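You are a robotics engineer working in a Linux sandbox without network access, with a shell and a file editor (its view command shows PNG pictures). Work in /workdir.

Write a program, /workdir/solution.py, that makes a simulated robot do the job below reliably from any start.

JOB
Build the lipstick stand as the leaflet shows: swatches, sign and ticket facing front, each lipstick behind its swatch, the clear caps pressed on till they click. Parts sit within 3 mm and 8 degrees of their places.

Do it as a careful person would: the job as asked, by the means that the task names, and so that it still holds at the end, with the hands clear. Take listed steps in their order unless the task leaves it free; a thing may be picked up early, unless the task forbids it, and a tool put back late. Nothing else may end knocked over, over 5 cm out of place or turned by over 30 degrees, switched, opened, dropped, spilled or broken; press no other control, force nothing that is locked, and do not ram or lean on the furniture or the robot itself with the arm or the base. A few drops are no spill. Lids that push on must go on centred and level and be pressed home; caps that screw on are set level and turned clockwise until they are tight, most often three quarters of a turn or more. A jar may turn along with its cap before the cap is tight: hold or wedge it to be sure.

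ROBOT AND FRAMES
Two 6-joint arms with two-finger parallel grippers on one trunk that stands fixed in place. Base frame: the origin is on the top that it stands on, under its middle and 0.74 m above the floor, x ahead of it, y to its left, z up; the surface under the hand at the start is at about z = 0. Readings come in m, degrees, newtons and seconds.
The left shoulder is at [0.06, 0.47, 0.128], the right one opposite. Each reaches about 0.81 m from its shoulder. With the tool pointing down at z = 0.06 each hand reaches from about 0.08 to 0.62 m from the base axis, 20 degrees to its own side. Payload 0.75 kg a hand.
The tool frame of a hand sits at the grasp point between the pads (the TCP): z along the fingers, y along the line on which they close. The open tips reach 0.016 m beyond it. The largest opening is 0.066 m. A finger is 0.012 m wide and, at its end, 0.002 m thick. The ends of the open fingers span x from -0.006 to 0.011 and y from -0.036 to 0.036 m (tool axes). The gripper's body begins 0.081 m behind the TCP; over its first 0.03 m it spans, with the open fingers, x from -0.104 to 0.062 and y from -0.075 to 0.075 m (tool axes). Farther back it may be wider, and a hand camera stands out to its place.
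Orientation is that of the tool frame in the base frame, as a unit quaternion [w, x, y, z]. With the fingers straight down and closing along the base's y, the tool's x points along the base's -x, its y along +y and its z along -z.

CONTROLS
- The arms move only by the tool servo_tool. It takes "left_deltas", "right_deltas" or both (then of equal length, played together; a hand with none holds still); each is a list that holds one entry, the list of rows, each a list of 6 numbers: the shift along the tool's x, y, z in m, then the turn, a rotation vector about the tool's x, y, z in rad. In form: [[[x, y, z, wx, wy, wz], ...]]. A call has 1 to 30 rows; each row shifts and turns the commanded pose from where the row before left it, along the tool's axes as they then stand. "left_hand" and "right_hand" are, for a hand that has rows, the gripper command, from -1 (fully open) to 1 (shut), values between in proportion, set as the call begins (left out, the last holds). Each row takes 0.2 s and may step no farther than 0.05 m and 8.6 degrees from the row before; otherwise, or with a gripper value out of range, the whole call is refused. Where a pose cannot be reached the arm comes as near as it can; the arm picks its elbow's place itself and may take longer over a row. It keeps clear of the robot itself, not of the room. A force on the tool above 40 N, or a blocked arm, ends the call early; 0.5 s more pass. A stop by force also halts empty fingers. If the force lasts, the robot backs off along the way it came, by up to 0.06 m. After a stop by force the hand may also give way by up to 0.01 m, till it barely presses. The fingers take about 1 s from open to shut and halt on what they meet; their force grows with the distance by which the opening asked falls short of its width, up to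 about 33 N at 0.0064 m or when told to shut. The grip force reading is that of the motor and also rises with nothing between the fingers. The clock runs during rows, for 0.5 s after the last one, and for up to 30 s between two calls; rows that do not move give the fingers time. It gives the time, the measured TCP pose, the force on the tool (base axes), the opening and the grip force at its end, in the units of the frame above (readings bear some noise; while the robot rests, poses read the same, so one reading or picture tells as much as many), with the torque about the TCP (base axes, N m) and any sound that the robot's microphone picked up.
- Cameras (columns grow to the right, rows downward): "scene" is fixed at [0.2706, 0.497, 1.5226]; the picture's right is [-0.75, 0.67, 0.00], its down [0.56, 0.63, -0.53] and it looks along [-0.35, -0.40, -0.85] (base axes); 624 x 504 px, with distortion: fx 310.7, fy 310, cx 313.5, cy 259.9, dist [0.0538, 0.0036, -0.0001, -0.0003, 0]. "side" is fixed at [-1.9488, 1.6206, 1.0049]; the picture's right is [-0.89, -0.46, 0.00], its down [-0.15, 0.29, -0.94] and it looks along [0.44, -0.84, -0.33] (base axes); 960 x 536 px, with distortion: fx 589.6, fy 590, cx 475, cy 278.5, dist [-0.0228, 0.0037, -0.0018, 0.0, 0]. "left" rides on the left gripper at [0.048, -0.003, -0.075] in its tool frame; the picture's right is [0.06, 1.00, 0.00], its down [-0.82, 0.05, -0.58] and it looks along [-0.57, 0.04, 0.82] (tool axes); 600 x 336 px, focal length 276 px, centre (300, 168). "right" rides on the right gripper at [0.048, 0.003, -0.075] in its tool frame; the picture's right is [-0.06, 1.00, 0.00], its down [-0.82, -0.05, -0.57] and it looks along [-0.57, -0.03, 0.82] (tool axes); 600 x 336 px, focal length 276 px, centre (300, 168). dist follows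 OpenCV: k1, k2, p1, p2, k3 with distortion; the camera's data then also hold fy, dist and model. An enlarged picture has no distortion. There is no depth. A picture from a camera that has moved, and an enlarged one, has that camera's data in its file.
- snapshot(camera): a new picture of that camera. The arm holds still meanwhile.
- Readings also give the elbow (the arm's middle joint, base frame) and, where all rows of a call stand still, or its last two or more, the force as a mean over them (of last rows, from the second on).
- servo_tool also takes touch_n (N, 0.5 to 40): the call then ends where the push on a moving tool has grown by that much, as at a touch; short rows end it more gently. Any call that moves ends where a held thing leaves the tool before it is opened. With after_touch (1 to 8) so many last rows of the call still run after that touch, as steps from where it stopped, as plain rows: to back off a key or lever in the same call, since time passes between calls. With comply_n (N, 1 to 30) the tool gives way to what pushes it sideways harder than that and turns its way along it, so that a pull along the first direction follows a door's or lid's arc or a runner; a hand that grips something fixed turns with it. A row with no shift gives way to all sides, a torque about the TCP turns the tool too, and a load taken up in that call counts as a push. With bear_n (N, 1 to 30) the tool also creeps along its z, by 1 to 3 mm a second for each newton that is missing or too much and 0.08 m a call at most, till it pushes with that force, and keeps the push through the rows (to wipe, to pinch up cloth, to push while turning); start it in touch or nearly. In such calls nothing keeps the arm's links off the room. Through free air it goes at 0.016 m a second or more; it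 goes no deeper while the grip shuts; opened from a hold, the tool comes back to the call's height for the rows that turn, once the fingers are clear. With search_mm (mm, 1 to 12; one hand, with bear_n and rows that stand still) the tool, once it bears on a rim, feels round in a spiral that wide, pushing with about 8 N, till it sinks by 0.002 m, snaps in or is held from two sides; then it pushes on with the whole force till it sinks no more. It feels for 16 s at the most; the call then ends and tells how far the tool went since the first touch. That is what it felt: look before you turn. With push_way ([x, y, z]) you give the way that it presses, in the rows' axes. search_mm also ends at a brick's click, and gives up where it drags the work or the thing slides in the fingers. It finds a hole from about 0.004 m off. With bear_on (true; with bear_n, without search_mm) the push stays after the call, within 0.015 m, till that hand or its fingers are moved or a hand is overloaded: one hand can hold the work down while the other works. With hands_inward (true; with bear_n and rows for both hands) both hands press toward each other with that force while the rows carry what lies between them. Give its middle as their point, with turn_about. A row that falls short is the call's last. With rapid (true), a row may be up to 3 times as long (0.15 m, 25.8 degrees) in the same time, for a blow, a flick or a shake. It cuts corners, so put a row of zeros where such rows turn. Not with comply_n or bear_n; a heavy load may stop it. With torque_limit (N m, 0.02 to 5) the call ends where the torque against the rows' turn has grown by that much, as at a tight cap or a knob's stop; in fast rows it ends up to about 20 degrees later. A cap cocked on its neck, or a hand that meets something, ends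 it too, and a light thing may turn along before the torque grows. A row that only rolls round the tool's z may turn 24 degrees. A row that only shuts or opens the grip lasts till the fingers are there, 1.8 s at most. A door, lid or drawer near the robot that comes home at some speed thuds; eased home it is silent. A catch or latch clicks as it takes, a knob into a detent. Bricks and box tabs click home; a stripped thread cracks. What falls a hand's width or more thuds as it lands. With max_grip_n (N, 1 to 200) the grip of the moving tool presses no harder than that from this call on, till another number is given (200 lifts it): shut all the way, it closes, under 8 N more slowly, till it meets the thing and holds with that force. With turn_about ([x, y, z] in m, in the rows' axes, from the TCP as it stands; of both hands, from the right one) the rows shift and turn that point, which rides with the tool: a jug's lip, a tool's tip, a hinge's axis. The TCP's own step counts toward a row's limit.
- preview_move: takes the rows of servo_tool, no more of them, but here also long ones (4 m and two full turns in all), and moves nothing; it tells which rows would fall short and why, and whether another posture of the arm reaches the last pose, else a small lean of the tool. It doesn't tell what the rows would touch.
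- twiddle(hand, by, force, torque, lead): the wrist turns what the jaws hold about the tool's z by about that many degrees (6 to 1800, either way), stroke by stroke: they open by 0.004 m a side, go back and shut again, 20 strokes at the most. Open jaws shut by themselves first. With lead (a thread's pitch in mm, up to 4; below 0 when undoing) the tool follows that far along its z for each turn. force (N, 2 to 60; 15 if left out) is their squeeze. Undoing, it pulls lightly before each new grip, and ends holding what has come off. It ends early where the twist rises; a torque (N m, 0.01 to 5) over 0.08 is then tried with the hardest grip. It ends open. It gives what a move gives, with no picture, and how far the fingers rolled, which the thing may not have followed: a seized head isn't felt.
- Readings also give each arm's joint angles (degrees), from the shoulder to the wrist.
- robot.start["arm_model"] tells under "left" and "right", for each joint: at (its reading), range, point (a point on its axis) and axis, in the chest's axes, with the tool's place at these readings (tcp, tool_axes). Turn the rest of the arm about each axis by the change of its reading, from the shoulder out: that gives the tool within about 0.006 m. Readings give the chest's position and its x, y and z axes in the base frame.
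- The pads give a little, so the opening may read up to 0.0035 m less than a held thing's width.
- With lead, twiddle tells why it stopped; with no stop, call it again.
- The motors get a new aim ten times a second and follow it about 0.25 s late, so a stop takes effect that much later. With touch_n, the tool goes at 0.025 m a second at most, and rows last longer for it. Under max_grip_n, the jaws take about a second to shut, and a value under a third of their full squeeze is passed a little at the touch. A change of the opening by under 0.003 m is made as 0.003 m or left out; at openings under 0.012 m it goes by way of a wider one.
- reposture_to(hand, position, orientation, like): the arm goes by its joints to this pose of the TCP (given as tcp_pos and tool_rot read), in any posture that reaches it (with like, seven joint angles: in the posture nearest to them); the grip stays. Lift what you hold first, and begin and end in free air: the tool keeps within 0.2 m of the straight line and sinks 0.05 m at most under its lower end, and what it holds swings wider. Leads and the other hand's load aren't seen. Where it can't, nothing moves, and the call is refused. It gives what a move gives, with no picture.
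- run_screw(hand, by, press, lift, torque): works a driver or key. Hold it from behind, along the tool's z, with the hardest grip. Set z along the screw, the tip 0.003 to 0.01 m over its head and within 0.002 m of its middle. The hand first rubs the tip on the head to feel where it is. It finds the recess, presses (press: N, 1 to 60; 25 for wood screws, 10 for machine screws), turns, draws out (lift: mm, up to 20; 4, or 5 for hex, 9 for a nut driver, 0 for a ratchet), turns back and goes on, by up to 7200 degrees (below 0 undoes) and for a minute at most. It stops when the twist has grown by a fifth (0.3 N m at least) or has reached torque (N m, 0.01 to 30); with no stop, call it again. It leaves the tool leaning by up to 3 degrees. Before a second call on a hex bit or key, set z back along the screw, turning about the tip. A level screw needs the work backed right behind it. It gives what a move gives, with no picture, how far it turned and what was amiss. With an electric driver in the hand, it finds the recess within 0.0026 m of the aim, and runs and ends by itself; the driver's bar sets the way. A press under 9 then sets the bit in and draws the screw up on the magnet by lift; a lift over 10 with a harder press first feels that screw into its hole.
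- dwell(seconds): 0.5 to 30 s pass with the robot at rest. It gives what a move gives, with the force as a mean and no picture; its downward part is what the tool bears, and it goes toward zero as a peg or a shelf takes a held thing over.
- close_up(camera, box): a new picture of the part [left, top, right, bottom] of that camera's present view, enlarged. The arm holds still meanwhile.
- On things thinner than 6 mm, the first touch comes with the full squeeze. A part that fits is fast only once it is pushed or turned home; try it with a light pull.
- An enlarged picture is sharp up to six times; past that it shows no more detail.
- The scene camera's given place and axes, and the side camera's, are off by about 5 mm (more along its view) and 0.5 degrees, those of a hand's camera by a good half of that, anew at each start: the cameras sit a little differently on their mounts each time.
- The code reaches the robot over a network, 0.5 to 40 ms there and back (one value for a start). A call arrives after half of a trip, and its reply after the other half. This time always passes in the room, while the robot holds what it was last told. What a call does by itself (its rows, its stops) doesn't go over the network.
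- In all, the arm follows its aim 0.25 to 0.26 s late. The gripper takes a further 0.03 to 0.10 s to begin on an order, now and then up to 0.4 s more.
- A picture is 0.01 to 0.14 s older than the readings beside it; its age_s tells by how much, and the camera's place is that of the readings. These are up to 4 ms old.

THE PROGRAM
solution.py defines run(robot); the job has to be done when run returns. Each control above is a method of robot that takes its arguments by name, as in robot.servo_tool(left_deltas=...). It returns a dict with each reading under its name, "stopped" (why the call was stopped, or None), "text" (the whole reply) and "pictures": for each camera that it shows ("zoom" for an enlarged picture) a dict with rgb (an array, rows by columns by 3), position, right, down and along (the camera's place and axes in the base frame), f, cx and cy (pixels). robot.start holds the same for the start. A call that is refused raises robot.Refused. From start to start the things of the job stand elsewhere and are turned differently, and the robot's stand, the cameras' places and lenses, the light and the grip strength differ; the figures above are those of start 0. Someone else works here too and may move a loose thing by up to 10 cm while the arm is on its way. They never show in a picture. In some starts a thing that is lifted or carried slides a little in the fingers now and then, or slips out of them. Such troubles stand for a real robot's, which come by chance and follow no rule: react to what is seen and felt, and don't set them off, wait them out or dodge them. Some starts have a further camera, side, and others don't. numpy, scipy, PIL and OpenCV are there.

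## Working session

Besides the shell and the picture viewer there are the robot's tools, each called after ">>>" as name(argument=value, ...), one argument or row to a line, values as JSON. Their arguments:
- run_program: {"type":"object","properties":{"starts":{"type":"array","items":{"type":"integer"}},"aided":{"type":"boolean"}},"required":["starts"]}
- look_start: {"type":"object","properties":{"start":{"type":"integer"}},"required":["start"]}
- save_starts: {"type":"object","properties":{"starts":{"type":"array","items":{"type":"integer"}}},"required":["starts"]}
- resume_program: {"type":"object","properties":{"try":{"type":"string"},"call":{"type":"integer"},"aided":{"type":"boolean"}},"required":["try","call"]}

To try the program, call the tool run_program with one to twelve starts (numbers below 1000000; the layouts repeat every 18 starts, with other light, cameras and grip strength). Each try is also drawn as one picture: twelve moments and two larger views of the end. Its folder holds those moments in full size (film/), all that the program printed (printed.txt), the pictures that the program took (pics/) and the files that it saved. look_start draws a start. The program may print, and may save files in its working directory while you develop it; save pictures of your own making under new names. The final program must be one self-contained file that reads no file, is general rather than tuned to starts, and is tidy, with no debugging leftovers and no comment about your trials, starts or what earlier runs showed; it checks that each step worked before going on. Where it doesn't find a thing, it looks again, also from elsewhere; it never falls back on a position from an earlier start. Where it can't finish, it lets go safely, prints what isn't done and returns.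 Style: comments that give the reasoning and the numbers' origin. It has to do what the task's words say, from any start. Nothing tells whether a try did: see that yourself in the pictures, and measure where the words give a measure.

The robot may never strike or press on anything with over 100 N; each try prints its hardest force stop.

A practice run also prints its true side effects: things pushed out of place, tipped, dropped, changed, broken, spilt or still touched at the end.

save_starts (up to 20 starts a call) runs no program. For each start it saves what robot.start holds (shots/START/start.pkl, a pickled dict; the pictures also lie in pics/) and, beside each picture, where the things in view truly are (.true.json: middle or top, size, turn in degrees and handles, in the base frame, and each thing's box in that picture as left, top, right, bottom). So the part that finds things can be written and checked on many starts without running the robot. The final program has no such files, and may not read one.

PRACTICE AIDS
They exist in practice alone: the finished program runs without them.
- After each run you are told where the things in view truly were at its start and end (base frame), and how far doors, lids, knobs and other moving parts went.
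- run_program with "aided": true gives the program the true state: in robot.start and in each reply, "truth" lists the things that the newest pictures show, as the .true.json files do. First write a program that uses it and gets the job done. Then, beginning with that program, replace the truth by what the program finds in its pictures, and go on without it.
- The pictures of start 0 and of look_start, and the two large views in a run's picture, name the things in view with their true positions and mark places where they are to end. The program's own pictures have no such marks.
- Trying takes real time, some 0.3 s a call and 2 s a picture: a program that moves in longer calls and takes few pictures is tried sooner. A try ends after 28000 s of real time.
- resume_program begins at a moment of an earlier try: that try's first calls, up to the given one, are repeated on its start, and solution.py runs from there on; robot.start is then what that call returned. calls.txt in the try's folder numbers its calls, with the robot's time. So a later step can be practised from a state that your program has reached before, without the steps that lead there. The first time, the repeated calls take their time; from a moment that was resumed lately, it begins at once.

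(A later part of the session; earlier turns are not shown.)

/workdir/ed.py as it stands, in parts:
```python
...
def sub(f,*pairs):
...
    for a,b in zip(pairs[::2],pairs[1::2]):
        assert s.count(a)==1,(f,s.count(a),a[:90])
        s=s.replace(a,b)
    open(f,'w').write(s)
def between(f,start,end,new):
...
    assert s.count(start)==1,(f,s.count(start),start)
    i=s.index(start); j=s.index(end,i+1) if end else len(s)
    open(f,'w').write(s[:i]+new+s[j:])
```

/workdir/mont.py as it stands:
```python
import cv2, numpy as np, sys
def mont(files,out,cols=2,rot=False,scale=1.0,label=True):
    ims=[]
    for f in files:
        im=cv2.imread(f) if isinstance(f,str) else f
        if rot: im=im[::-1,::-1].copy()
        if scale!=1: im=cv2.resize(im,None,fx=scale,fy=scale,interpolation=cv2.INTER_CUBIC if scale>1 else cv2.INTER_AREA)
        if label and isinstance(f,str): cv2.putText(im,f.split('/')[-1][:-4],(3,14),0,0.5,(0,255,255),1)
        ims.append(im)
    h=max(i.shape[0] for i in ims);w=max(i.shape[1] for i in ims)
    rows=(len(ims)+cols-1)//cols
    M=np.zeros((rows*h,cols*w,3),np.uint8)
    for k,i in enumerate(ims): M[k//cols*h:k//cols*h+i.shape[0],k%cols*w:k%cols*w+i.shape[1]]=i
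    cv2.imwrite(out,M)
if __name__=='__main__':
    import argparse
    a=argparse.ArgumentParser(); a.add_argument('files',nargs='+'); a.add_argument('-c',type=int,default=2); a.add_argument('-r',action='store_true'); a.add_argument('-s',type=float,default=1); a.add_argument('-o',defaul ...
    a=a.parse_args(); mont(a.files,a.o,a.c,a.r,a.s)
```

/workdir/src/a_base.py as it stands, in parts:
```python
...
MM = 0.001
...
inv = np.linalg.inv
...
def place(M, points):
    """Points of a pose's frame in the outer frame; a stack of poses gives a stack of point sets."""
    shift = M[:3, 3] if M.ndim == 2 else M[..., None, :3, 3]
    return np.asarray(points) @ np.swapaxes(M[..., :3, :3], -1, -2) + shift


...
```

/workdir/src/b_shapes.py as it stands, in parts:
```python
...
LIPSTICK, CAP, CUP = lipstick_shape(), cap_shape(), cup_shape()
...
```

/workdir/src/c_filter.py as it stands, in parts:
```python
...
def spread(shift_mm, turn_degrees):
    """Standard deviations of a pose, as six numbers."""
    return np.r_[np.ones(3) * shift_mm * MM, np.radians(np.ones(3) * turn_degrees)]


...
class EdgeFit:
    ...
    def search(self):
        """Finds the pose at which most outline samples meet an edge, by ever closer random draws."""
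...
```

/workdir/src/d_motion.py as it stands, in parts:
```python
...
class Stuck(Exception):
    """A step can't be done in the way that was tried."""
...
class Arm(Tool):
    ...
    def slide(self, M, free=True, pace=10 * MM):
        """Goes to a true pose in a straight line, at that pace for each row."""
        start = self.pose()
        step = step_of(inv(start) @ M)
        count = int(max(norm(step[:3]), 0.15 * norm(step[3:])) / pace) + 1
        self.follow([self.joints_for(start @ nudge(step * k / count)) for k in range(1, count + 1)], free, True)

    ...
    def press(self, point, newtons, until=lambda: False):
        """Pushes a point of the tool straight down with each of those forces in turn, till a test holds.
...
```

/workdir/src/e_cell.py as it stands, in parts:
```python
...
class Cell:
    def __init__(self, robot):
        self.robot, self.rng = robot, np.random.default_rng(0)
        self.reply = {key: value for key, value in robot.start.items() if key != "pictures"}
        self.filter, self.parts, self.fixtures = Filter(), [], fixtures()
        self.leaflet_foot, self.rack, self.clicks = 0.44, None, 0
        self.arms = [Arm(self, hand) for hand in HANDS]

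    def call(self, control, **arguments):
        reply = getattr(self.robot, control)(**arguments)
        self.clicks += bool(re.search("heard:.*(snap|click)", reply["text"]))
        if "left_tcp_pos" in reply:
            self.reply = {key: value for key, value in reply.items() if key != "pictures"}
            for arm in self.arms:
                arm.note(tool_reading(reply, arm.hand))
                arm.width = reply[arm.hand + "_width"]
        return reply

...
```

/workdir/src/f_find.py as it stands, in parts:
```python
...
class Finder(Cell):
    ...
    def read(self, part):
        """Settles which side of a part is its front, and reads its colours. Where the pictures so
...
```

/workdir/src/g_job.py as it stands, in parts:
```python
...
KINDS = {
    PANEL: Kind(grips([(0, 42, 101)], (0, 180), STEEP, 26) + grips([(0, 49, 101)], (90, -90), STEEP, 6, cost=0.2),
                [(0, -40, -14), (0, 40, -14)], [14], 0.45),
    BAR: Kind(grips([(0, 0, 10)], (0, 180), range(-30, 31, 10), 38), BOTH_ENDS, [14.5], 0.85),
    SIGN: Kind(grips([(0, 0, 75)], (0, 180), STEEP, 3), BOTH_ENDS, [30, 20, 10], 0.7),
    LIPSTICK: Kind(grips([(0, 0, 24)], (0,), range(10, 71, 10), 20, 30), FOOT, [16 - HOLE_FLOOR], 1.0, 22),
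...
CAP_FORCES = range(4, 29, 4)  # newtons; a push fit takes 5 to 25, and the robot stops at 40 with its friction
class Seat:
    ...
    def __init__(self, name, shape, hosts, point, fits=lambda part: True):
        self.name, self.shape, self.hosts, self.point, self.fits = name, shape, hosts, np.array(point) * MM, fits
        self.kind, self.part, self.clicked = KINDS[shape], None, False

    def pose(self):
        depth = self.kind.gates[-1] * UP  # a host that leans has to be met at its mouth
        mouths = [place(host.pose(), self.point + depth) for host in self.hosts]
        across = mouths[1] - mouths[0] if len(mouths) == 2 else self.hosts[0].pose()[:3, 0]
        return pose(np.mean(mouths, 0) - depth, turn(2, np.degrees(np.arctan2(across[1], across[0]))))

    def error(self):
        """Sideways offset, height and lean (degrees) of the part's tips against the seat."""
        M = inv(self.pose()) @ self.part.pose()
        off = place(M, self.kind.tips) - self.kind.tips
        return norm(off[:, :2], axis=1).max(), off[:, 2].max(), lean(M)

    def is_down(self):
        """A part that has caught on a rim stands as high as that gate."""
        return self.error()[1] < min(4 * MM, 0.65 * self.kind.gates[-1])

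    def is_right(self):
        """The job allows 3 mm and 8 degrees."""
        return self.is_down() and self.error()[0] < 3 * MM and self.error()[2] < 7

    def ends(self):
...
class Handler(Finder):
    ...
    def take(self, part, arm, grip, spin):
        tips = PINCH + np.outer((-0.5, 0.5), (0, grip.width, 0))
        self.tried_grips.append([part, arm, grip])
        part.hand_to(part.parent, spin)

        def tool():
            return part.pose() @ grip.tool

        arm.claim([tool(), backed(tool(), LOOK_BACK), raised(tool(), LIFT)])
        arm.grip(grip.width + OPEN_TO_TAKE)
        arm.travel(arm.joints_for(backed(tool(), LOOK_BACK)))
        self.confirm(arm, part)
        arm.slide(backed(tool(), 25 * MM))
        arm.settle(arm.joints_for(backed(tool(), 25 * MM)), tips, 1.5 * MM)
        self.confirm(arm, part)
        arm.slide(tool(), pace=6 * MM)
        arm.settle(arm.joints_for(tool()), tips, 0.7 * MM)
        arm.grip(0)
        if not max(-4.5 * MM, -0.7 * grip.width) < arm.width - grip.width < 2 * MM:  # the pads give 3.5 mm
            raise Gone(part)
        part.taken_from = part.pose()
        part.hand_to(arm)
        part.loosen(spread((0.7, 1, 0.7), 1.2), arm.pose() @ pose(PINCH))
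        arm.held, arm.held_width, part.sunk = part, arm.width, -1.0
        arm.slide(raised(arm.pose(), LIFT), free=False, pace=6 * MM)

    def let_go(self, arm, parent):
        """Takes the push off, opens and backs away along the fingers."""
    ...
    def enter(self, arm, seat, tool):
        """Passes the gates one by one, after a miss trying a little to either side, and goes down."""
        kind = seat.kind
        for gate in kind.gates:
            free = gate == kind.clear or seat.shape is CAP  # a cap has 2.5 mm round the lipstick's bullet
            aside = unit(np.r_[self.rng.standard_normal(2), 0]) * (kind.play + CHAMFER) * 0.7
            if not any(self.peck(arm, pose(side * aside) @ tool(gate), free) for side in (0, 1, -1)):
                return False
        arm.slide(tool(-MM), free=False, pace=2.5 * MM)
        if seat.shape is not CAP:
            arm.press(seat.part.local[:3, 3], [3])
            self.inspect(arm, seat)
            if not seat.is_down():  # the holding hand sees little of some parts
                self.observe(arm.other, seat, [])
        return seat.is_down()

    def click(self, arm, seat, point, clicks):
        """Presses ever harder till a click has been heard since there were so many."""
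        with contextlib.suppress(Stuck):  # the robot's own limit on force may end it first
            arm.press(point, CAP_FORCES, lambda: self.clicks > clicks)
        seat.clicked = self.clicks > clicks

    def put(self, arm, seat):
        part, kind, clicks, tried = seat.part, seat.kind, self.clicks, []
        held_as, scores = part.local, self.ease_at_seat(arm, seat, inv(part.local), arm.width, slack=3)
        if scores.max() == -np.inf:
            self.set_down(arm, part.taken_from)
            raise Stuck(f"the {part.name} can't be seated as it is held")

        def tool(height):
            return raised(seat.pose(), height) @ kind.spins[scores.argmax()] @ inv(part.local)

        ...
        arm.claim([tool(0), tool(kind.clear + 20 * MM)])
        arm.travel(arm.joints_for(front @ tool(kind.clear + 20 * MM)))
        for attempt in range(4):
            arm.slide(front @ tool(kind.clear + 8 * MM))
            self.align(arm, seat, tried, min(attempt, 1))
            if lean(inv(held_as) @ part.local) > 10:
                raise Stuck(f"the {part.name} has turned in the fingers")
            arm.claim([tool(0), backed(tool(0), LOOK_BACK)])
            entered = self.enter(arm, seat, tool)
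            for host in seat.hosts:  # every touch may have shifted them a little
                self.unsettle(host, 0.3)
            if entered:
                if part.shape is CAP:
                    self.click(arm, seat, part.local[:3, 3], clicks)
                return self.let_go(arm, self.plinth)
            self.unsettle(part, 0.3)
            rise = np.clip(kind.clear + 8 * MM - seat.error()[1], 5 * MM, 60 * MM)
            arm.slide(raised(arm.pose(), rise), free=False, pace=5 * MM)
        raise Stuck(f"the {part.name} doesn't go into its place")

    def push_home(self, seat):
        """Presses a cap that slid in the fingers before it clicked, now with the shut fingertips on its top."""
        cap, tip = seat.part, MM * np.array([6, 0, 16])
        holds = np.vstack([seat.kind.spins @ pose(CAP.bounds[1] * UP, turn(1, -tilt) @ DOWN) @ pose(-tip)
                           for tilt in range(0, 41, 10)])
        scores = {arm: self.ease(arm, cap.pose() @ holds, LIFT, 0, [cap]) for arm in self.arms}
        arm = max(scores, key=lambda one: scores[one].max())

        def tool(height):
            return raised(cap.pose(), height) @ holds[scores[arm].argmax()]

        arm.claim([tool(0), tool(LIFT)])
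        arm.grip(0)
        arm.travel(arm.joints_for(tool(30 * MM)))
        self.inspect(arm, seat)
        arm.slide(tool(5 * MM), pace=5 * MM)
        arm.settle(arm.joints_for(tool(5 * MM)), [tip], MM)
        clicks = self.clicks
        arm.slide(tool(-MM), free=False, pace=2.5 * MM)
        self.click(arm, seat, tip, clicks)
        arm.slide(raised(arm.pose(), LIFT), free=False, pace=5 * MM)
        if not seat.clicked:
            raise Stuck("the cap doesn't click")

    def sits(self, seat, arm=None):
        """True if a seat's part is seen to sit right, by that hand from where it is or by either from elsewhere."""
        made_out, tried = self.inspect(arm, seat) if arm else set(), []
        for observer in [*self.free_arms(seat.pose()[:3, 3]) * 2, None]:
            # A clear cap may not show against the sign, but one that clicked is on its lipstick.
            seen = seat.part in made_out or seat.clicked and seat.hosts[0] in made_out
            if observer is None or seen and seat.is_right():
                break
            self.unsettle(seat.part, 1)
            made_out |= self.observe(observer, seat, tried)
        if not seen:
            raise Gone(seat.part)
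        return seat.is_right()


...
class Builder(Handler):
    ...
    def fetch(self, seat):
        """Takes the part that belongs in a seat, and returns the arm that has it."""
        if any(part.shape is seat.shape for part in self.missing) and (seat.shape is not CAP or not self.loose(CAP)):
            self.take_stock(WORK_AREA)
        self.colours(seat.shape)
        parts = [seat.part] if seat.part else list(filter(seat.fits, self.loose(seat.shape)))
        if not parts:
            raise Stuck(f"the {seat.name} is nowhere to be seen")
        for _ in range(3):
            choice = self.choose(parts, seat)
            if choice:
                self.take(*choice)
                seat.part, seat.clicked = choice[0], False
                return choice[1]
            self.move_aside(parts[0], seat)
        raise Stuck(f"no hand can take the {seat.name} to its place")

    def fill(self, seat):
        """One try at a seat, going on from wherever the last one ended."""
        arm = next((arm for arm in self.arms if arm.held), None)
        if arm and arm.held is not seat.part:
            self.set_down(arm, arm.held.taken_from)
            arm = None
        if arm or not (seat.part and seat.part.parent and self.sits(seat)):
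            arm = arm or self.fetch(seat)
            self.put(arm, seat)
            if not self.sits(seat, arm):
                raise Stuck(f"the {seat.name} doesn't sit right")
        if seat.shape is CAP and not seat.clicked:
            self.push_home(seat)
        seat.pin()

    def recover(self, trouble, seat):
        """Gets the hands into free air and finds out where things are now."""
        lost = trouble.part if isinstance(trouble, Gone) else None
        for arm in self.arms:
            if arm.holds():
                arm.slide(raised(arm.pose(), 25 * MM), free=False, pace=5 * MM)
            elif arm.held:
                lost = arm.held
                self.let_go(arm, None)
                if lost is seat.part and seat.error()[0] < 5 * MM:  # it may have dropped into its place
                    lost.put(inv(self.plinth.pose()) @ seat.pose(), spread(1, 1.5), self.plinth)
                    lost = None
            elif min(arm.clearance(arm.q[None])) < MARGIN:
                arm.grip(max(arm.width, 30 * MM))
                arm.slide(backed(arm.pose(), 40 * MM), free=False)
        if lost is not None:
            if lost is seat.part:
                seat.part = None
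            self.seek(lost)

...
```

```bash
cd /workdir && cat devwrap.py && cat lg.py && cat mo.py && python lg.py 33_7 600 700 | cut -c1-200 | head -5
```

```text
# ---------------- development wrapper ----------------
import pickle, time, os, traceback, sys
np.set_printoptions(suppress=True, linewidth=200, precision=2)
class D: n=0; log=[]; pics=0; t0=time.time(); cell=None; cur=None
def say(*a):
    s=' '.join(str(x) for x in a); D.log.append(f'[{D.n} {getattr(D,"clock",0):.0f}s] {s}')
    if hasattr(D,'robot'): open('live.txt','a').write(D.log[-1]+'\n')
def loud(*a):
    say(*a); print(f'[{D.n}]',*a)
def flush():
    if D.cur is not None:
        pic,fits,n=D.cur; D.cur=None
        im=(255*(pic.rgb/255)**.75).astype('u1')[:,:,::-1].copy()
        c,_=cv2.findContours(pic.fingers,cv2.RETR_LIST,cv2.CHAIN_APPROX_NONE);cv2.drawContours(im,c,-1,(255,128,0),1)
        for name,(u,ag,ol,ok,sup) in fits.items():
            for p,a,o in zip(u,ag,ol):
                if abs(p).max()<5000: cv2.circle(im,(int(p[0]),int(p[1])),1 if o else 0,((0,255,0) if ok else (0,255,255)) if a else (0,0,255),-1)
        im=im[::-1,::-1].copy()
        cv2.putText(im,f'{n} {pic.tool.hand} '+' '.join(f'{k[:12]}:{v[4]:.2f}' for k,v in fits.items()),(3,14),0,.45,(255,255,0),1)
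        cv2.imwrite(f'o{n:04d}.jpg',im,[1,88])
def wrap(cls,name):
    def deco(f):
        old=getattr(cls,name)
        setattr(cls,name,lambda self,*a,**k:f(old,self,*a,**k))
    return deco
@wrap(Cell,'call')
def _(old,self,control,**k):
    flush()
    r=old(self,control,**k); D.n+=1
    D.clock=r.get('clock',getattr(D,'clock',0))
    if r.get('stopped'): say('STOP',r['stopped'])
    if 'heard' in r.get('text',''): say('SOUND',re.search('heard.*',r['text']).group(0))
    for l in r.get('text','').split('\n'):
        if l and not re.match(r'(clock|(left|right)_[a-z_ ]+|chest \w+|(left|right) joints allow.*|age_s|truth):|stop',l) and 'pictures' not in l and control not in('snapshot','close_up','preview_move'): say('TEXT',l[:200])
    if 'truth' in r: D.truth=r['truth']
    return r
@wrap(Cell,'picture')
def _(old,self,arm,*a,**k):
    p=old(self,arm,*a,**k); D.cur=(p,{},D.n); D.pics+=1
    if SAVE_PICS:
        D.light=1; dump((self,p),f'p{D.n:04d}.pkl'); D.light=0
    return p
def record(pic,fit,name):
    if D.cur is not None and D.cur[0] is pic and fit.seen:
        u=pic.project(place(fit.frame.pose(),fit.samples[:,POINT]))
        D.cur[1][name]=(u,getattr(fit,'agrees',np.zeros(len(u),bool)),fit.outline,fit.passed,fit.support)
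@wrap(Cell,'fit')
def _(old,self,pic,frame,*a,**k):
    f=old(self,pic,frame,*a,**k)
    if a==(0.6,): D.closer=f'closer {f.support:.2f} n={f.outline.sum()}'; record(pic,f,frame.name)
    if a==(0.8,):
        if f.seen: D.riders=getattr(D,'riders','')+f' {frame.name[:3]}:{f.support:.2f}'
        return f
    (getattr(D,'tracking',0) or record(pic,f,getattr(frame,'name','fingers')))
    if not getattr(D,'tracking',0) and f.seen: say('  fit',getattr(frame,'name','fingers'),f.passed,f'{f.support:.2f} n={f.outline.sum()} z={norm(f.z):.1f}')
    return f
def mmdeg(s): return s*([1000]*3+[57.3]*3)
@wrap(Cell,'track')
def _(old,self,pic,part,*a,**k):
    M=inv(pic.pose())@part.pose(); D.tracking=1
    f=old(self,pic,part,*a,**k); record(pic,f,f'{part.name}{self.filter.blocks.index(part)}'); D.tracking=0
    if f.passed and f.support>.6:
        J,off,con,mer=f.profiles(max(3,int(f.scale.mean()*.0012))); kk=(mer*np.exp(-.5*(off/off[-1]*1.5)**2)).argmax(1); m=mer[np.arange(len(kk)),kk]
        D.res.append((part.name,part.parent in self.arms,part.parent is pic.tool,f.samples[:,[NUMBER,KIND]].astype('u1'),(off[kk]/f.scale*1000).astype('f2'),m.astype('f2'),f.scale.mean()/1000,D.n))
    say('  track',pic.tool.hand,f'f={pic.f:.0f}',part.name,f.passed,f'{f.support:.2f} n={f.outline.sum()} z={norm(f.z):.1f}',mmdeg(step_of(inv(M)@inv(pic.pose())@part.pose())),getattr(D,'riders','')); D.riders=''
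    return f
@wrap(Arm,'follow')
def _(old,self,postures,*a,**k):
    old(self,postures,*a,**k)
    if getattr(D,'quiet',0): return
    e=mmdeg(step_of(inv(pose(self.pose(postures[-1])[:3,3]))@pose(self.pose()[:3,3])))[:3]
    say(sys._getframe(2).f_code.co_name,self.hand,len(postures),'dq',self.q-postures[-1],'mm',e,'F',self.cell.reply[self.hand+'_contact_force'],f'w={self.width*1000:.1f}')
D.lags=[]; D.res=[]
@wrap(Arm,'learn_lag')
def _(old,self,side,moved):
    D.lags.append((self.hand,inverse(SHOULDER[self.hand],self.command),self.q,side,moved,self.held is not None,D.n)); old(self,side,moved)
@wrap(Arm,'settle')
def _(old,self,goal,points,tol,*a):
    n=D.n; D.quiet=1
    try: old(self,goal,points,tol,*a)
    finally: D.quiet=0
    say('settle',self.hand,D.n-n,'calls',((place(self.pose(),points)-place(self.pose(goal),points))*1000).ravel())
@wrap(Arm,'press')
def _(old,self,point,N,until=lambda:False):
    q0=self.q; n=[0]
    def tell():
        if n[0]: say('press',list(N)[n[0]-1],'dq',self.q-q0,'mm',(place(self.pose(),point)-place(self.pose(q0),point))*1000,'F',self.cell.reply[self.hand+'_contact_force'],f'w={self.width*1000:.1f}')
        n[0]+=1
    def u():
        tell(); r=until()
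        if r: D.pecks=getattr(D,'pecks','')+f'({list(N)[max(n[0]-2,0)]})'; n[0]=0
        return r
    old(self,point,N,u); tell()
@wrap(Handler,'peck')
def _(old,self,arm,mouth,free):
    r=old(self,arm,mouth,free); say('PECK',r); D.pecks=getattr(D,'pecks','')+'+-'[not r]; return r
@wrap(Handler,'enter')
def _(old,self,*a):
    r=old(self,*a); say('HOME',r); D.pecks=getattr(D,'pecks','')+'Hh'[not r]; return r
@wrap(Finder,'try_at')
def _(old,self,part,M,pics):
    D.vs=[]; D.tracking=1; D.closer=''; r=old(self,part,M,pics); D.tracking=0
    say('try_at',part.name,r,M[:2,3]*1000,f'{heading(M):.0f} lean {lean(M):.0f}',np.array(D.vs),len(part.pictures),D.closer)
    if r and lean(M)>45: loud('LYING',part.name,M[:2,3]*1000)
    return r
@wrap(Finder,'verify')
def _(old,self,*a):
    v=old(self,*a); getattr(D,'vs',[]).append(v); return v
@wrap(Finder,'read')
def _(old,self,part):
    h=heading(part.pose()); old(self,part); say('read',part.name,part.colours.ravel(),f'{h:.0f}->{heading(part.pose()):.0f}')
@wrap(Finder,'strike_off')
def _(old,self,part):
    say('strike_off',part.name,part.pose()[:3,3]*1000); old(self,part)
Seat.__getstate__=lambda self:{**vars(self),'fits':None}
Part.__getstate__=lambda self:{**vars(self),'pictures':[]} if getattr(D,'light',0) else vars(self)
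Picture.__getstate__=lambda self:{**vars(self),'rgb':self.rgb.astype('u1')}
Picture.__setstate__=lambda self,d:vars(self).update(d,rgb=d['rgb'].astype('f4'))
Grip.__reduce__=lambda self:(int,(0,))
@wrap(Cell,'best_views')
def _(old,self,arm,part,host,pts,*a):
    t=time.time(); Q=old(self,arm,part,host,pts,*a); say('best_views',len(Q),f'doubt {doubt(self.filter.between(part,host),pts)*1000:.2f} t={time.time()-t:.1f}'); return Q
@wrap(Arm,'route')
def _(old,self,goal):
    t=time.time(); r=old(self,goal)
    if r is None or time.time()-t>1.5: say('route',self.hand,r is not None,f't={time.time()-t:.1f}',np.array(self.clearance(np.array([self.q,goal])))[:,:].ravel()*1000)
    if r is None and hasattr(D,'robot'): D.light=1; dump((self,goal),f'r{D.n:04d}.pkl'); D.light=0
    return r
@wrap(Arm,'may')
def _(old,self,M):
    r=old(self,M)
    if not r: say('MAY NOT'); D.pecks=getattr(D,'pecks','')+'x'
    return r
@wrap(Arm,'grip')
def _(old,self,w,**k):
    old(self,w,**k); say('grip',self.hand,f'{w*1000:.1f} -> {self.width*1000:.1f}',self.cell.reply[self.hand+'_grip_force'])
@wrap(Seat,'error')
def _(old,self):
    e=old(self); s=f'{e[0]*1000:.2f} {e[1]*1000:.2f} {e[2]:.1f}'
    if s!=getattr(D,'se',0): say('seat error',self.part.name,s)
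    D.se=s; return e
@wrap(Handler,'choose')
def _(old,self,*a,**k):
    t=time.time(); r=old(self,*a,**k)
    if not r: say('choose NONE'); return r
    say('choose',r[0].name,r[0].pose()[:3,3]*1000,r[1].hand,'toolz',r[2].tool[:3,2],'toolx',r[2].tool[:3,0],f'w={r[2].width*1000:.0f} spin {heading(r[3]):.0f} t={time.time()-t:.1f}'); return r
NAMED={k:v for k,v in list(globals().items()) if isinstance(v,(Shape,type)) and getattr(v,'__module__',None)==__name__}
NAMED.update({'stock_'+v.name:v for v in STOCK}); NAMED.update({'kind_'+v.name:KINDS[v.shape] for v in STOCK[1:]})
IDS={id(v):k for k,v in NAMED.items()}
class Pk(pickle.Pickler):
    def persistent_id(self,o): return 'robot' if o is getattr(D,'robot',D) else IDS.get(id(o))
class Un(pickle.Unpickler):
    def persistent_load(self,k): return getattr(D,'robot',None) if k=='robot' else NAMED[k]
def dump(o,f):
    with open(f,'wb') as h: Pk(h).dump(o)
def load(f): return Un(open(f,'rb')).load()
def save_state(cell,tag): dump((cell,tag,D.n),f'state_{D.n:04d}.pkl')
def finish():
    flush(); pickle.dump(D.lags,open('lags.pkl','wb')); pickle.dump(D.res,open('res.pkl','wb')); open('log.txt','w').write('\n'.join(D.log)+'\n'); print('calls',D.n,'pics',D.pics,f'{time.time()-D.t0:.0f}s')
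SAVE_PICS=False; RESUME=None; LAST=99; FIRST=0
@wrap(Builder,'recover')
def _(old,self,trouble,seat):
    say('TROUBLE',seat and seat.name,trouble); D.pecks=getattr(D,'pecks','')+'!'; old(self,trouble,seat)
@wrap(Handler,'move_aside')
def _(old,self,part,seat):
    say('MOVE_ASIDE',part.name); old(self,part,seat); say('moved to',part.pose()[:3,3]*1000,part.pose()[:3,2])
"""lg.py 20_8 a b [regex]: compact log"""
import sys,re,glob
r,s=sys.argv[1].split('_'); d=f'/workdir/runs/{int(r):03d}_start{s}'
import os
f=d+'/log.txt' if os.path.exists(d+'/log.txt') else d+'/live.txt'
for l in open(f):
    m=re.match(r'\[(\d+) ',l)
    if not m or not int(sys.argv[2])<=int(m.group(1))<=int(sys.argv[3]): continue
    if len(sys.argv)>4 and not re.search(sys.argv[4],l): continue
    l=re.sub(r'dq \[.*?\] ','',l); l=re.sub(r' \d+s\]','',l)[1:]
    l=re.sub(r'-?\d+\.\d*',lambda m:m.group(0) if 0<float(m.group(0))<=1 and re.search(r'(True|False) $',l[:m.start()]) else f'{float(m.group(0)):.1f}'.replace('-0.0','0').replace('.0',''),l)
    print(re.sub(r'\s+',' ',l).replace('[ ','[').replace(' ]',']')[:150])
import sys,glob
from mont import mont
d=sorted(glob.glob(f'/workdir/runs/{int(sys.argv[1].split("_")[0]):03d}_start'+(sys.argv[1].split('_')[1] if '_' in sys.argv[1] else '*')))[0]
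fs=[]
for a in sys.argv[2:]:
    lo,hi=(a.split('-')+[a])[:2]
    fs+=[f for f in sorted(glob.glob(d+'/o*.jpg')) if int(lo)<=int(f[-8:-4])<=int(hi)]
import cv2
mont([cv2.imread(f) for f in fs],'/workdir/tmp/m.png',2 if len(fs)<=4 else 3,scale=1 if len(fs)<=4 else .85)
600 grip right 30.6 -> 30.5 0.1 
601 slide right 6 mm [0.8 -0.4 0.8] F [0.8, 2.4, -4.2] w=30.5 
602 track right f=691 lipstick True 1.00 n=56 z=0.6 [0.2 0 0.3 -0.1 0 0] 
602 track right f=691 cap True 0.97 n=116 z=1.3 [0.8 0.6 0.2 -0.2 -0.1 0] 
602 seat error cap 0.4 -1.1 0.5 
```

```bash
cd /workdir && grep -n "STEP\|DONE" runs/033_start7/log.txt | sed -n 23,32p; python - <<'E'
import re
L=open('/workdir/runs/033_start7/log.txt').read().split('\n')
i=[k for k,l in enumerate(L) if 'STEP 13' in l][0]
n=int(L[i][1:].split()[0]); print(n)
E
```

```text
570:[456 779s] STEP 11 cap of the back left lipstick
625:[519 850s] DONE 11 +-+H(20)
626:[519 850s] STEP 12 cap of the back middle lipstick
712:[602 959s] DONE 12 +---h++H(16)
713:[602 959s] STEP 13 cap of the back right lipstick
792:[693 1062s] DONE 13 +---h++H
793:[693 1062s] STEP 14 cap of the front left lipstick
836:[730 1122s] DONE 14 ++H(12)
837:[730 1122s] STEP 15 cap of the front middle lipstick
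880:[772 1176s] DONE 15 ++H(20)
602
```

```bash
cd /workdir && for s in 0 1 2 3 4 5 7 9 10 13; do echo -n "$s: "; grep DONE runs/033_start$s/log.txt | sed 's/.*DONE //' | tr '\n' ' '; echo; done
```

```text
0: 0 +H 1 +H 2 +H 3 +H 4 +++H 5 +H 6 +H 7 +H 8 -+H 9 -+H 10 +H 11 ++H(16) 12 ++H(12) 13 ++H(20) 14 ++H(12) 15 ++H(16) 16 ++H(12) 17 +H 18 +H 19 !+H 
1: 0 +H 1 +H 2 +H 3 +H 4 +++H 5 +H 6 +H 7 +H 8 +H 9 +H 10 +H 11 ++H(16) 12 ++H(16) 13 ++H(20) 14 +-+H(12) 15 ++H(16) 16 xxxx++H(16) 17 -+H 18 +H! 19 +H 
2: 0 +H 1 +H 2 +H 3 +H 4 +-+-+H 5 +H 6 +H 7 +H 8 +H 9 +H 10 -+H 11 ++H(12) 12 +-+H(16) 13 ++H(12) 14 ++H(16) 15 ++H(12) 16 x+-+H(16) 17 +H 18 +H 19 +H 
3: 0 +H 1 +H 2 --+H 3 +H 4 +++H 5 +H 6 +H 7 +H 8 -+H 9 +H 10 xxxxx+H 11 ++H(8) 12 ++H(12) 13 ++H(16) 14 ++H(12) 15 x+-+H(20) 16 x++H(20) 17 +H 18 +H 19 +H 
4: 0 +H 1 +H 2 !+H 3 +H 4 +---h++---h+++H 5 +H 6 xxx+H 7 +H 8 +H 9 +H 10 ---h-+H 11 ++H(16) 12 ++H(16) 13 ++H(16) 14 ++H(16) 15 ++H(12) 16 ++H(20) 17 +H 18 +H 19 +H 
5: 0 +H 1 -+H 2 +H 3 +H 4 +--+---h+++H 5 +H 6 +H 7 +H 8 +H 9 +H 10 +H 11 ++H(16) 12 +-+H(12) 13 ++H(24) 14 +--+H(16) 15 ++H(20) 16 ++H(8) 17 +H 18 +H 19 +H 
7: 0 +H 1 +H 2 +H 3 +H 4 +++H 5 +H 6 !xx!xxxxx+H 7 +H 8 +H 9 +H 10 +H 11 +-+H(20) 12 +---h++H(16) 13 +---h++H 14 ++H(12) 15 ++H(20) 16 x++H(16) 17 +H 18 +H 19 +H 
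9: 0 +H 1 +H 2 +H 3 +H 4 ++---h+++H 5 +H 6 +H 7 +H 8 +H 9 --+H 10 +H 11 ++H(20) 12 ++H(12) 13 ++H(16) 14 ++H(12) 15 ++H(16) 16 ++H(20) 17 +H 18 +H 19 +H 
10: 0 +H 1 +H 2 +H 3 +H 4 +-+-+H 5 +H 6 +H 7 +H 8 -+H 9 +H 10 +H 11 +--+H(8) 12 ++H(12) 13 +--+H(20) 14 +--+H(12) 15 +-+H(16) 16 xxxxxx++H(12) 17 -+H 18 +H 19 +H 
13: 0 +H 1 +H 2 +H 3 -+H 4 +-+---h++---h!+++H 5 +H 6 +H 7 +H 8 +H 9 +H 10 xxxxx+H 11 ++H(20) 12 ++H(16) 13 ++H(20) 14 ++H(24) 15 ++H(20) 16 ++H(20) 17 +H 18 +H 19 +H 
```

```bash
cd /workdir && python lg.py 33_7 602 693 | cut -c1-130; grep -n "SOUND" runs/033_start7/log.txt | cut -c1-120
```

```text
602 track right f=691 lipstick True 1.00 n=56 z=0.6 [0.2 0 0.3 -0.1 0 0] 
602 track right f=691 cap True 0.97 n=116 z=1.3 [0.8 0.6 0.2 -0.2 -0.1 0] 
602 seat error cap 0.4 -1.1 0.5 
602 DONE 12 +---h++H(16) 
602 STEP 13 cap of the back right lipstick 
603 choose cap [85.4 -235.4 0] right toolz [0.3 0 -0.9] toolx [-0.9 0 -0.3] w=21 spin 180 t=0.7 
604 grip right 39 -> 38.6 0.1 
605 follow_chain right 18 mm [0.2 -0.8 -0.5] F [2.4, 5.2, -1] w=38.6 
606 track right f=746 cap True 0.95 n=147 z=1 [-0.4 0.1 -0.2 0 0 0] 
607 slide right 4 mm [0.5 -1.3 1.6] F [0.7, -0.5, 2.7] w=38.6 
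608 settle right 1 calls [-0.3 -0.1 0.3 -0.3 -0.1 0.3] 
609 track right f=613 cap True 0.98 n=148 z=1.3 [-0.2 -0.2 -0.2 0 0 0] 
610 slide right 5 mm [0.1 -0.3 0.7] F [0.4, 0.3, 3.2] w=38.6 
610 settle right 0 calls [0.2 -0.3 0.7 0.1 -0.3 0.7] 
611 grip right 0 -> 19.9 31.1 
612 slide right 8 mm [0.1 -0.1 0.2] F [0.2, 1.3, -5.1] w=19.9 
614 follow_chain right 25 mm [0 2.4 -0.2] F [-0.2, 0.6, 3.4] w=19.9 
615 slide right 2 mm [0.1 0.7 -0.5] F [3.5, 8.8, 1.7] w=19.9 
616 track right f=399 lipstick True 0.96 n=46 z=0.8 [0.2 0 0.5 0 -0.1 0] 
616 track right f=399 cap True 0.98 n=111 z=0.7 [0.5 0 0 -0.4 -0.3 0] 
616 best_views 123 doubt 0.7 t=0.3 
617 follow_chain left 6 mm [-0.1 -0.8 -0.8] F [-2.5, 7.6, -1.3] w=66.1 
618 track left f=575 lipstick True 1.00 n=38 z=1.7 [0.9 -0.3 0.9 -0.1 0 0.1] 
618 track left f=575 cap True 1.00 n=87 z=0.9 [0.3 0 -0.5 0 0.2 0] 
620 follow_chain left 31 mm [0.2 0.6 1.1] F [2, -0.5, -2.3] w=66.1 
621 slide right 1 mm [0.4 0.3 -0.5] F [3.9, 8.8, 0.4] w=19.9 
633 settle right 12 calls [0.1 0.4 0.1] 
634 peck right 3 mm [0.3 -0.4 0.6] F [-2, -4.6, -1.8] w=19.9 
634 PECK True 
635 slide right 4 mm [0.5 -0.3 1.3] F [2.9, 8.7, 0.9] w=19.9 
637 settle right 2 calls [0.2 0 0.6] 
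638 peck right 3 mm [0.1 -0.1 2.5] F [-1.1, -4.8, 1.3] w=19.9 
639 peck right 3 mm [0.2 0.5 5.1] F [-0.1, -0.1, 6.3] w=19.9 
640 peck right 1 mm [-0.8 0.5 0.1] F [3.1, 6.2, -1] w=19.9 
640 PECK False 
641 slide right 1 mm [-0.5 -0.2 3] F [1.1, 2.4, 1.2] w=19.9 
647 settle right 6 calls [0.3 0.3 -0.1] 
648 peck right 3 mm [0.6 0.4 3] F [-3.3, -7, 3.5] w=19.9 
649 peck right 3 mm [0.3 -0.1 5.2] F [-0.6, -3.9, 7.1] w=19.9 
650 peck right 1 mm [-1.1 0.2 0.8] F [2.6, 6.7, -0.1] w=19.9 
650 PECK False 
651 slide right 1 mm [-1.8 -0.6 -0.3] F [-0.1, 0.6, 2.9] w=19.9 
652 settle right 1 calls [-0.1 -0.1 0.1] 
653 peck right 3 mm [0.4 0.7 3.3] F [-1.2, -3.4, 4] w=19.9 
654 peck right 3 mm [0.1 1.1 6] F [-2.3, -7.8, 4.4] w=19.9 
655 peck right 1 mm [-0.9 0.1 0.1] F [3.2, 5.2, -1.7] w=19.9 
655 PECK False 
655 HOME False 
655 seat error cap 2.6 21.4 0.4 
656 slide right 5 mm [0.1 1.3 0.1] F [1.6, 2.2, -4.2] w=19.9 
657 slide right 1 mm [-1 0.2 0.6] F [3.5, 8.3, 0.7] w=19.9 
658 track right f=421 lipstick True 0.96 n=48 z=0.4 [-0.1 -0.1 0.1 0.1 0 0] 
658 track right f=421 cap True 0.99 n=111 z=0.6 [-0.5 0 0 0.1 0.6 -0.1] 
658 best_views 134 doubt 0.6 t=0.5 
659 follow_chain left 23 mm [0.3 -0.9 -1.3] F [-6.1, 8.4, -4.6] w=66.1 
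660 track left f=771 lipstick True 1.00 n=56 z=0.4 [0 0 0.2 -0.1 -0.1 0] 
660 track left f=771 cap True 0.99 n=85 z=0.8 [0.1 0.1 -0.3 0.1 0.2 0.1] 
661 slide right 2 mm [-0.2 0.2 -0.6] F [4.8, 9.2, 1.7] w=19.9 
666 settle right 5 calls [-0.2 0.1 -0.6] 
667 peck right 3 mm [0.2 0 0.5] F [-2.1, -3.1, 0.6] w=19.9 
667 PECK True 
668 slide right 4 mm [-0.1 1.1 0] F [0.1, 0.9, 3.4] w=19.9 
679 settle right 11 calls [0.1 0.4 -0.4] 
680 peck right 3 mm [0.5 0.5 2.6] F [-2.9, -6.4, 2.9] w=19.9 
681 peck right 3 mm [-0.2 0.1 0.1] F [-1.2, -3.9, -0.4] w=19.9 
681 PECK True 
682 slide right 5 mm [-0.2 0.1 1.3] F [3.3, 7.4, 1.6] w=19.9 
682 seat error cap 0.2 0.3 0.3 
682 HOME True 
683 press 4 mm [0.1 -0.1 -0.4] F [2.1, 5.4, 9.3] w=19.9 
684 press 8 mm [0 -0.8 -0.4] F [-0.9, -1.2, 11.1] w=19.9 
685 press 12 mm [-0.9 -1.7 -0.8] F [1, -0.3, 15.5] w=19.9 
686 press 16 mm [-0.9 -1.5 -1] F [-1.7, -2.7, 19.4] w=19.9 
687 press 20 mm [-0.9 -1.5 -2] F [-1.4, -2.2, 22.9] w=19.9 
688 press 24 mm [-1.1 -2.4 -8.2] F [0, 0, 23.3] w=19.9 
689 SOUND heard: snap 
689 TEXT heard: snap 
689 press 28 mm [-2.5 -3.5 -20.8] F [-1, -2.2, 23] w=19.3 
691 grip right 30.9 -> 30.5 0.1 
692 slide right 7 mm [0.7 0.1 -0.3] F [1.6, 1.7, -4] w=30.5 
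693 track right f=686 lipstick True 0.98 n=56 z=1.3 [0 -0.8 -0.1 -0.2 0 -0.1] 
693 track right f=686 cap True 0.90 n=63 z=2 [1.1 0.4 0.9 0.4 1 0] 
693 seat error cap 2.8 -19.6 2.2 
693 DONE 13 +---h++H 
693 STEP 14 cap of the front left lipstick 
617:[515 846s] SOUND heard: snap
704:[598 955s] SOUND heard: snap
784:[689 1058s] SOUND heard: snap
828:[726 1118s] SOUND heard: snap
872:[768 1172s] SOUND heard: snap
917:[813 1235s] SOUND heard: snap
```

```bash
cd /workdir && grep -h "TROUBLE" runs/03[0-3]_start*/log.txt | sed 's/^\[[0-9]* [0-9]*s\] //' | sort | uniq -c | sort -rn | head -30; grep -l "thud\|heard: [^s]" runs/03*/log.txt; ls runs | tail -12; cat runs/033_start0/printed.txt | head -20; ls runs/033_start0 | grep -v "^[opr][0-9]\|^state"
```

```text
      7 TROUBLE front right lipstick the right arm fell short
      7 TROUBLE cap of the front right lipstick no hand can take the cap to its place
      3 TROUBLE right panel the panel isn't where it was
      3 TROUBLE right panel no hand can take the panel to its place
      2 TROUBLE pale bar the bar isn't where it was
      2 TROUBLE left panel the panel isn't where it was
      1 TROUBLE white cup the white cup doesn't sit right
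      1 TROUBLE sign the sign has turned in the fingers
      1 TROUBLE sign the sign doesn't go into its place
      1 TROUBLE sign the left arm was stopped in row 8 (left hand): the held thing left the tool; the commanded pose is now the measured one
      1 TROUBLE right panel the panel doesn't go into its place
      1 TROUBLE grey cup the cup isn't where it was
      1 TROUBLE cap of the front right lipstick the right arm finds no free way
      1 TROUBLE back middle lipstick the right arm finds no free way
      1 TROUBLE back middle lipstick the right arm fell short
031_start8
032_start13
033_start0
033_start1
033_start10
033_start13
033_start2
033_start3
033_start4
033_start5
033_start7
033_start9
Setback at the grey cup: the cup isn't where it was.
0+H 1+H 2+H 3+H 4+++H 5+H 6+H 7+H 8-+H 9-+H 10+H 11++H(16) 12++H(12) 13++H(20) 14++H(12) 15++H(16) 16++H(12) 17+H 18+H 19!+H 312MB cpu 133
calls 817 pics 156 2549s
calls.txt
film
film.png
lags.pkl
live.txt
log.txt
pics
printed.txt
res.pkl
solution.py
```

```bash
cd /workdir && cat ed.py && cat > t.py <<'E'
from ed import *
sub('e_cell.py',
 'self.leaflet_foot, self.rack, self.clicks = 0.44, None, 0',
 'self.leaflet_foot, self.rack = 0.44, None\n        self.clicked = False  # whether a click was heard since the last part was taken',
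 'self.clicks += bool(re.search("heard:.*(snap|click)", reply["text"]))',
 'self.clicked |= bool(re.search("heard:.*(snap|click)", reply["text"]))')
sub('g_job.py',
 'self.kind, self.part, self.clicked = KINDS[shape], None, False',
 'self.kind, self.part, self.entered = KINDS[shape], None, False',
 '''        return self.error()[1] < min(4 * MM, 0.65 * self.kind.gates[-1])
''','''        return self.error()[1] < min(4 * MM, 0.65 * self.kind.gates[-1])
''',
 '''        return self.is_down() and self.error()[0] < 3 * MM and self.error()[2] < 7
''','''        aside, height, tilt = self.error()
        return self.is_down() and max(aside, -height) < 3 * MM and tilt < 7

    def suppose(self, plinth):
        """Starts the part's estimate afresh, as sitting here."""
        self.part.put(inv(plinth.pose()) @ self.pose(), spread(1, 1.5), plinth)
''',
 '''        arm.held, arm.held_width, part.sunk = part, arm.width, -1.0
''','''        arm.held, arm.held_width, part.sunk, self.clicked = part, arm.width, -1.0, False
''')
between('g_job.py','    def click(self, arm, seat, point, clicks):','    def put(self, arm, seat):','''    def click(self, arm, point):
        """Presses ever harder till a click is heard. A cap goes down 1 mm for that; if the hand sinks
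        much farther, it is sliding off the cap, and False is returned."""
        start = place(arm.pose(), point)[2]

        def slid():
            return place(arm.pose(), point)[2] < start - 4 * MM

        with contextlib.suppress(Stuck):  # the robot's own limit on force may end it first
            arm.press(point, CAP_FORCES, lambda: self.clicked or slid())
        return not slid()

''')
sub('g_job.py',
 'part, kind, clicks, tried = seat.part, seat.kind, self.clicks, []','part, kind, tried = seat.part, seat.kind, []',
 '''            entered = self.enter(arm, seat, tool)
''','''            seat.entered = self.enter(arm, seat, tool) or self.clicked
''',
 '''            if entered:
                if part.shape is CAP:
                    self.click(arm, seat, part.local[:3, 3], clicks)
                return self.let_go(arm, self.plinth)
''','''            if seat.entered:
                held_fast = part.shape is not CAP or self.click(arm, part.local[:3, 3])
                self.let_go(arm, self.plinth)
                return None if held_fast else seat.suppose(self.plinth)
''',
 '''        clicks = self.clicks
        arm.slide(tool(-MM), free=False, pace=2.5 * MM)
        self.click(arm, seat, tip, clicks)
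''','''        arm.slide(tool(-MM), free=False, pace=2.5 * MM)
        self.click(arm, tip)
''',
 '''        if not seat.clicked:
            raise Stuck("the cap doesn't click")''','''        if not self.clicked:
            raise Stuck("the cap doesn't click")''',
 '''            # A clear cap may not show against the sign, but one that clicked is on its lipstick.
            seen = seat.part in made_out or seat.clicked and seat.hosts[0] in made_out
''','''            # A clear cap may not show against the sign, but one that went over its lipstick stays there.
            seen = seat.part in made_out or seat.shape is CAP and seat.entered and seat.hosts[0] in made_out
''',
 'seat.part, seat.clicked = choice[0], False','seat.part, seat.entered = choice[0], False',
 'if seat.shape is CAP and not seat.clicked:','if seat.shape is CAP and not self.clicked:',
 '''                    lost.put(inv(self.plinth.pose()) @ seat.pose(), spread(1, 1.5), self.plinth)
''','''                    seat.suppose(self.plinth)
''')
E
python t.py && grep -n "clicks\|\.clicked" src/*.py | cut -c1-150; ls runs/033_start7/state*
```

```text
import sys
def sub(f,*pairs):
    f='/workdir/'+('src/' if f[1]=='_' else '')+f; s=open(f).read()
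    for a,b in zip(pairs[::2],pairs[1::2]):
        assert s.count(a)==1,(f,s.count(a),a[:90])
        s=s.replace(a,b)
    open(f,'w').write(s)
def between(f,start,end,new):
    f='/workdir/'+('src/' if f[1]=='_' else '')+f; s=open(f).read()
    assert s.count(start)==1,(f,s.count(start),start)
    i=s.index(start); j=s.index(end,i+1) if end else len(s)
    open(f,'w').write(s[:i]+new+s[j:])
src/e_cell.py:29:        self.clicked = False  # whether a click was heard since the last part was taken
src/e_cell.py:34:        self.clicked |= bool(re.search("heard:.*(snap|click)", reply["text"]))
src/g_job.py:204:        arm.held, arm.held_width, part.sunk, self.clicked = part, arm.width, -1.0, False
src/g_job.py:299:            arm.press(point, CAP_FORCES, lambda: self.clicked or slid())
src/g_job.py:322:            seat.entered = self.enter(arm, seat, tool) or self.clicked
src/g_job.py:354:        if not self.clicked:
src/g_job.py:452:        if seat.shape is CAP and not self.clicked:
runs/033_start7/state_0073.pkl
runs/033_start7/state_0108.pkl
runs/033_start7/state_0146.pkl
runs/033_start7/state_0185.pkl
runs/033_start7/state_0230.pkl
runs/033_start7/state_0276.pkl
runs/033_start7/state_0306.pkl
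runs/033_start7/state_0352.pkl
runs/033_start7/state_0382.pkl
runs/033_start7/state_0408.pkl
runs/033_start7/state_0432.pkl
runs/033_start7/state_0456.pkl
runs/033_start7/state_0519.pkl
runs/033_start7/state_0602.pkl
runs/033_start7/state_0693.pkl
runs/033_start7/state_0730.pkl
runs/033_start7/state_0772.pkl
runs/033_start7/state_0817.pkl
runs/033_start7/state_0858.pkl
runs/033_start7/state_0885.pkl
runs/033_start7/state_0920.pkl
```

```bash
cd /workdir && cat src/a_base.py
```

```text
"""Builds the lipstick stand of the leaflet, step by step.

The arms are soft and their readings are degrees off, while the parts fit with under a millimetre
of play. So the program keeps one Kalman filter over the errors of both arms and the poses of all
parts, and feeds it by fitting the parts' edges to the pictures of the two hand cameras. Every
grip, and every insertion, is aimed from a picture taken just before it and checked after it.

Units are metres, radians inside formulas and degrees for joints and the named angles. Sizes of
the parts and of the gripper were measured on enlarged pictures of them.
"""
import contextlib
import functools
import itertools
import re

import cv2
import numpy as np
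from scipy.optimize import linear_sum_assignment
from scipy.sparse.csgraph import dijkstra
from scipy.spatial.transform import Rotation

# ----------------------------------------------------------------------------------------------
# Poses and the arm's kinematics
# ----------------------------------------------------------------------------------------------
MM = 0.001
HANDS = ("left", "right")
UP = np.array([0.0, 0.0, 1.0])
DOWN = np.diag([-1.0, 1.0, -1.0])  # the tool pointing down, its camera toward the robot
norm = np.linalg.norm
inv = np.linalg.inv


def turn(axis, degrees):
    """Rotation matrix about x, y or z (0, 1, 2); for an array of angles, a stack of them."""
    a = np.radians(degrees)
    R = np.zeros(np.shape(a) + (3, 3))
    i, j = (axis + 1) % 3, (axis + 2) % 3
    R[..., axis, axis] = 1
    R[..., i, i] = R[..., j, j] = np.cos(a)
    R[..., j, i] = np.sin(a)
    R[..., i, j] = -np.sin(a)
    return R


def pose(p=(0, 0, 0), R=np.eye(3)):
    """A pose as a 4 x 4 matrix; for stacks of positions or rotations, a stack of them."""
    M = np.zeros(np.broadcast_shapes(np.shape(p)[:-1], R.shape[:-2]) + (4, 4))
    M[..., :3, :3], M[..., :3, 3], M[..., 3, 3] = R, p, 1
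    return M


def nudge(step):
    """The pose of a step given as shift and rotation vector."""
    return pose(step[:3], Rotation.from_rotvec(step[3:]).as_matrix())


def step_of(M):
    return np.r_[M[:3, 3], Rotation.from_matrix(M[:3, :3]).as_rotvec()]


def place(M, points):
    """Points of a pose's frame in the outer frame; a stack of poses gives a stack of point sets."""
    shift = M[:3, 3] if M.ndim == 2 else M[..., None, :3, 3]
    return np.asarray(points) @ np.swapaxes(M[..., :3, :3], -1, -2) + shift


def raised(M, height):
    return pose(np.multiply.outer(height, UP)) @ M


def dot(a, b):
    return np.einsum("...i,...i->...", a, b)


def unit(v):
    v = np.asarray(v, float)
    return v / np.sqrt(dot(v, v) + 1e-24)[..., None]


def heading(M):
    return np.degrees(np.arctan2(M[1, 0], M[0, 0]))


def lean(M):
    """Degrees between a pose's z axis and the vertical."""
    return np.degrees(np.arccos(np.clip(M[2, 2], -1, 1)))


def twists(M):
    """The motions (velocity at the base origin, spin) of six small steps along a pose's axes."""
    R = M[:3, :3]
    return np.block([[R, np.cross(M[:3, 3], R.T).T], [np.zeros((3, 3)), R]])


def rigid(position, axes):
    """A pose from rounded axes, given as rows."""
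    return pose(position, Rotation.from_matrix(np.transpose(axes)).as_matrix())


# Link lengths as arm_model gives them. Joints here are waist, shoulder, elbow, forearm roll,
# wrist bend and wrist roll, counted alike for both arms; base is the pose of the shoulder.
SHOULDER = {"left": pose((0.06, 0.47, 0.128)), "right": pose((0.06, -0.47, 0.128))}
UPPER_ARM, ELBOW_OFFSET, FOREARM, HAND = 0.3, 0.06, 0.3, 0.1997
JOINT_AXES = (2, 1, 1, 2, 1, 2)


def links(base, q):
    """Rotations and points of the six joints, and the TCP; q may be a stack of postures."""
    q = np.asarray(q, float)
    turns = [base[:3, :3]] + [turn(axis, q[..., i]) for i, axis in enumerate(JOINT_AXES)]
    Rs = list(itertools.accumulate(turns, np.matmul))[1:]
    shoulder = np.broadcast_to(base[:3, 3], q.shape[:-1] + (3,))
    elbow = shoulder + Rs[1] @ [ELBOW_OFFSET, 0, UPPER_ARM]
    wrist = elbow + Rs[2][..., 2] * FOREARM
    return Rs, [shoulder, shoulder, elbow, wrist, wrist, wrist], wrist + Rs[5][..., 2] * HAND


def forward(base, q):
    Rs, _, tcp = links(base, q)
    return pose(tcp, Rs[5])


def inverse(base, M):
    """Joint angles, elbow up, for a tool pose or a stack of them. Out of reach the arm is straight."""
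    M = inv(base) @ M
    w = M[..., :3, 3] - M[..., :3, 2] * HAND
    upper, offset = np.hypot(UPPER_ARM, ELBOW_OFFSET), np.arctan2(ELBOW_OFFSET, UPPER_ARM)
    bend = np.arccos(np.clip(((w * w).sum(-1) - upper ** 2 - FOREARM ** 2) / (2 * upper * FOREARM), -1, 1))
    rise = (np.arctan2(np.hypot(w[..., 0], w[..., 1]), w[..., 2]) - offset
            - np.arctan2(FOREARM * np.sin(bend), upper + FOREARM * np.cos(bend)))
    arm = np.degrees([np.arctan2(w[..., 1], w[..., 0]), rise, bend + offset])
    W = np.swapaxes(turn(2, arm[0]) @ turn(1, arm[1] + arm[2]), -1, -2) @ M[..., :3, :3]
    wrist = np.degrees([np.arctan2(W[..., 1, 2], W[..., 0, 2]), np.arccos(np.clip(W[..., 2, 2], -1, 1)),
                        np.arctan2(W[..., 2, 1], -W[..., 2, 0])])
    return np.stack([*arm, *wrist], -1)


def joint_twists(base, q):
    """The tool's motion for one degree of each joint, in the form of twists()."""
    Rs, points, _ = links(base, q)
    axes = np.array([R[:, a] for R, a in zip(Rs, JOINT_AXES)])
    return np.radians(np.hstack([np.cross(points, axes), axes]).T)


def point_motion(W, points):
    """How points move with the twists that are the columns of W: points by 3 by columns."""
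    return W[:3] + np.swapaxes(np.cross(W[3:].T, np.asarray(points)[:, None]), 1, 2)


def weight_moments(q):
    """The moment of the arm's weight about each joint, in kg m. The masses at the elbow, the wrist
    and the TCP are estimates; what counts is how the moments change with the posture."""
    _, points, tcp = links(pose(), q + np.vstack([np.zeros(6), np.eye(6)]))
    heights = (0.8 * points[2] + 1.2 * points[3] + 0.45 * tcp)[:, 2]
    return np.degrees(heights[1:] - heights[0])


def joint_room(q):
    """Degrees that a posture has to spare. The bounds lie inside the joints' ranges and keep off the
    stretched elbow (11) and wrist (0); rolled far, the hand's large bracket nears the forearm."""
    room = np.minimum(q - [-120, -70, 22, -130, 15, -168], [120, 66, 165, 130, 120, 168] - q).min(-1)
    return np.minimum(room, np.interp(np.abs(q[..., 5]), (80, 130), (120, 95)) - q[..., 4])
```

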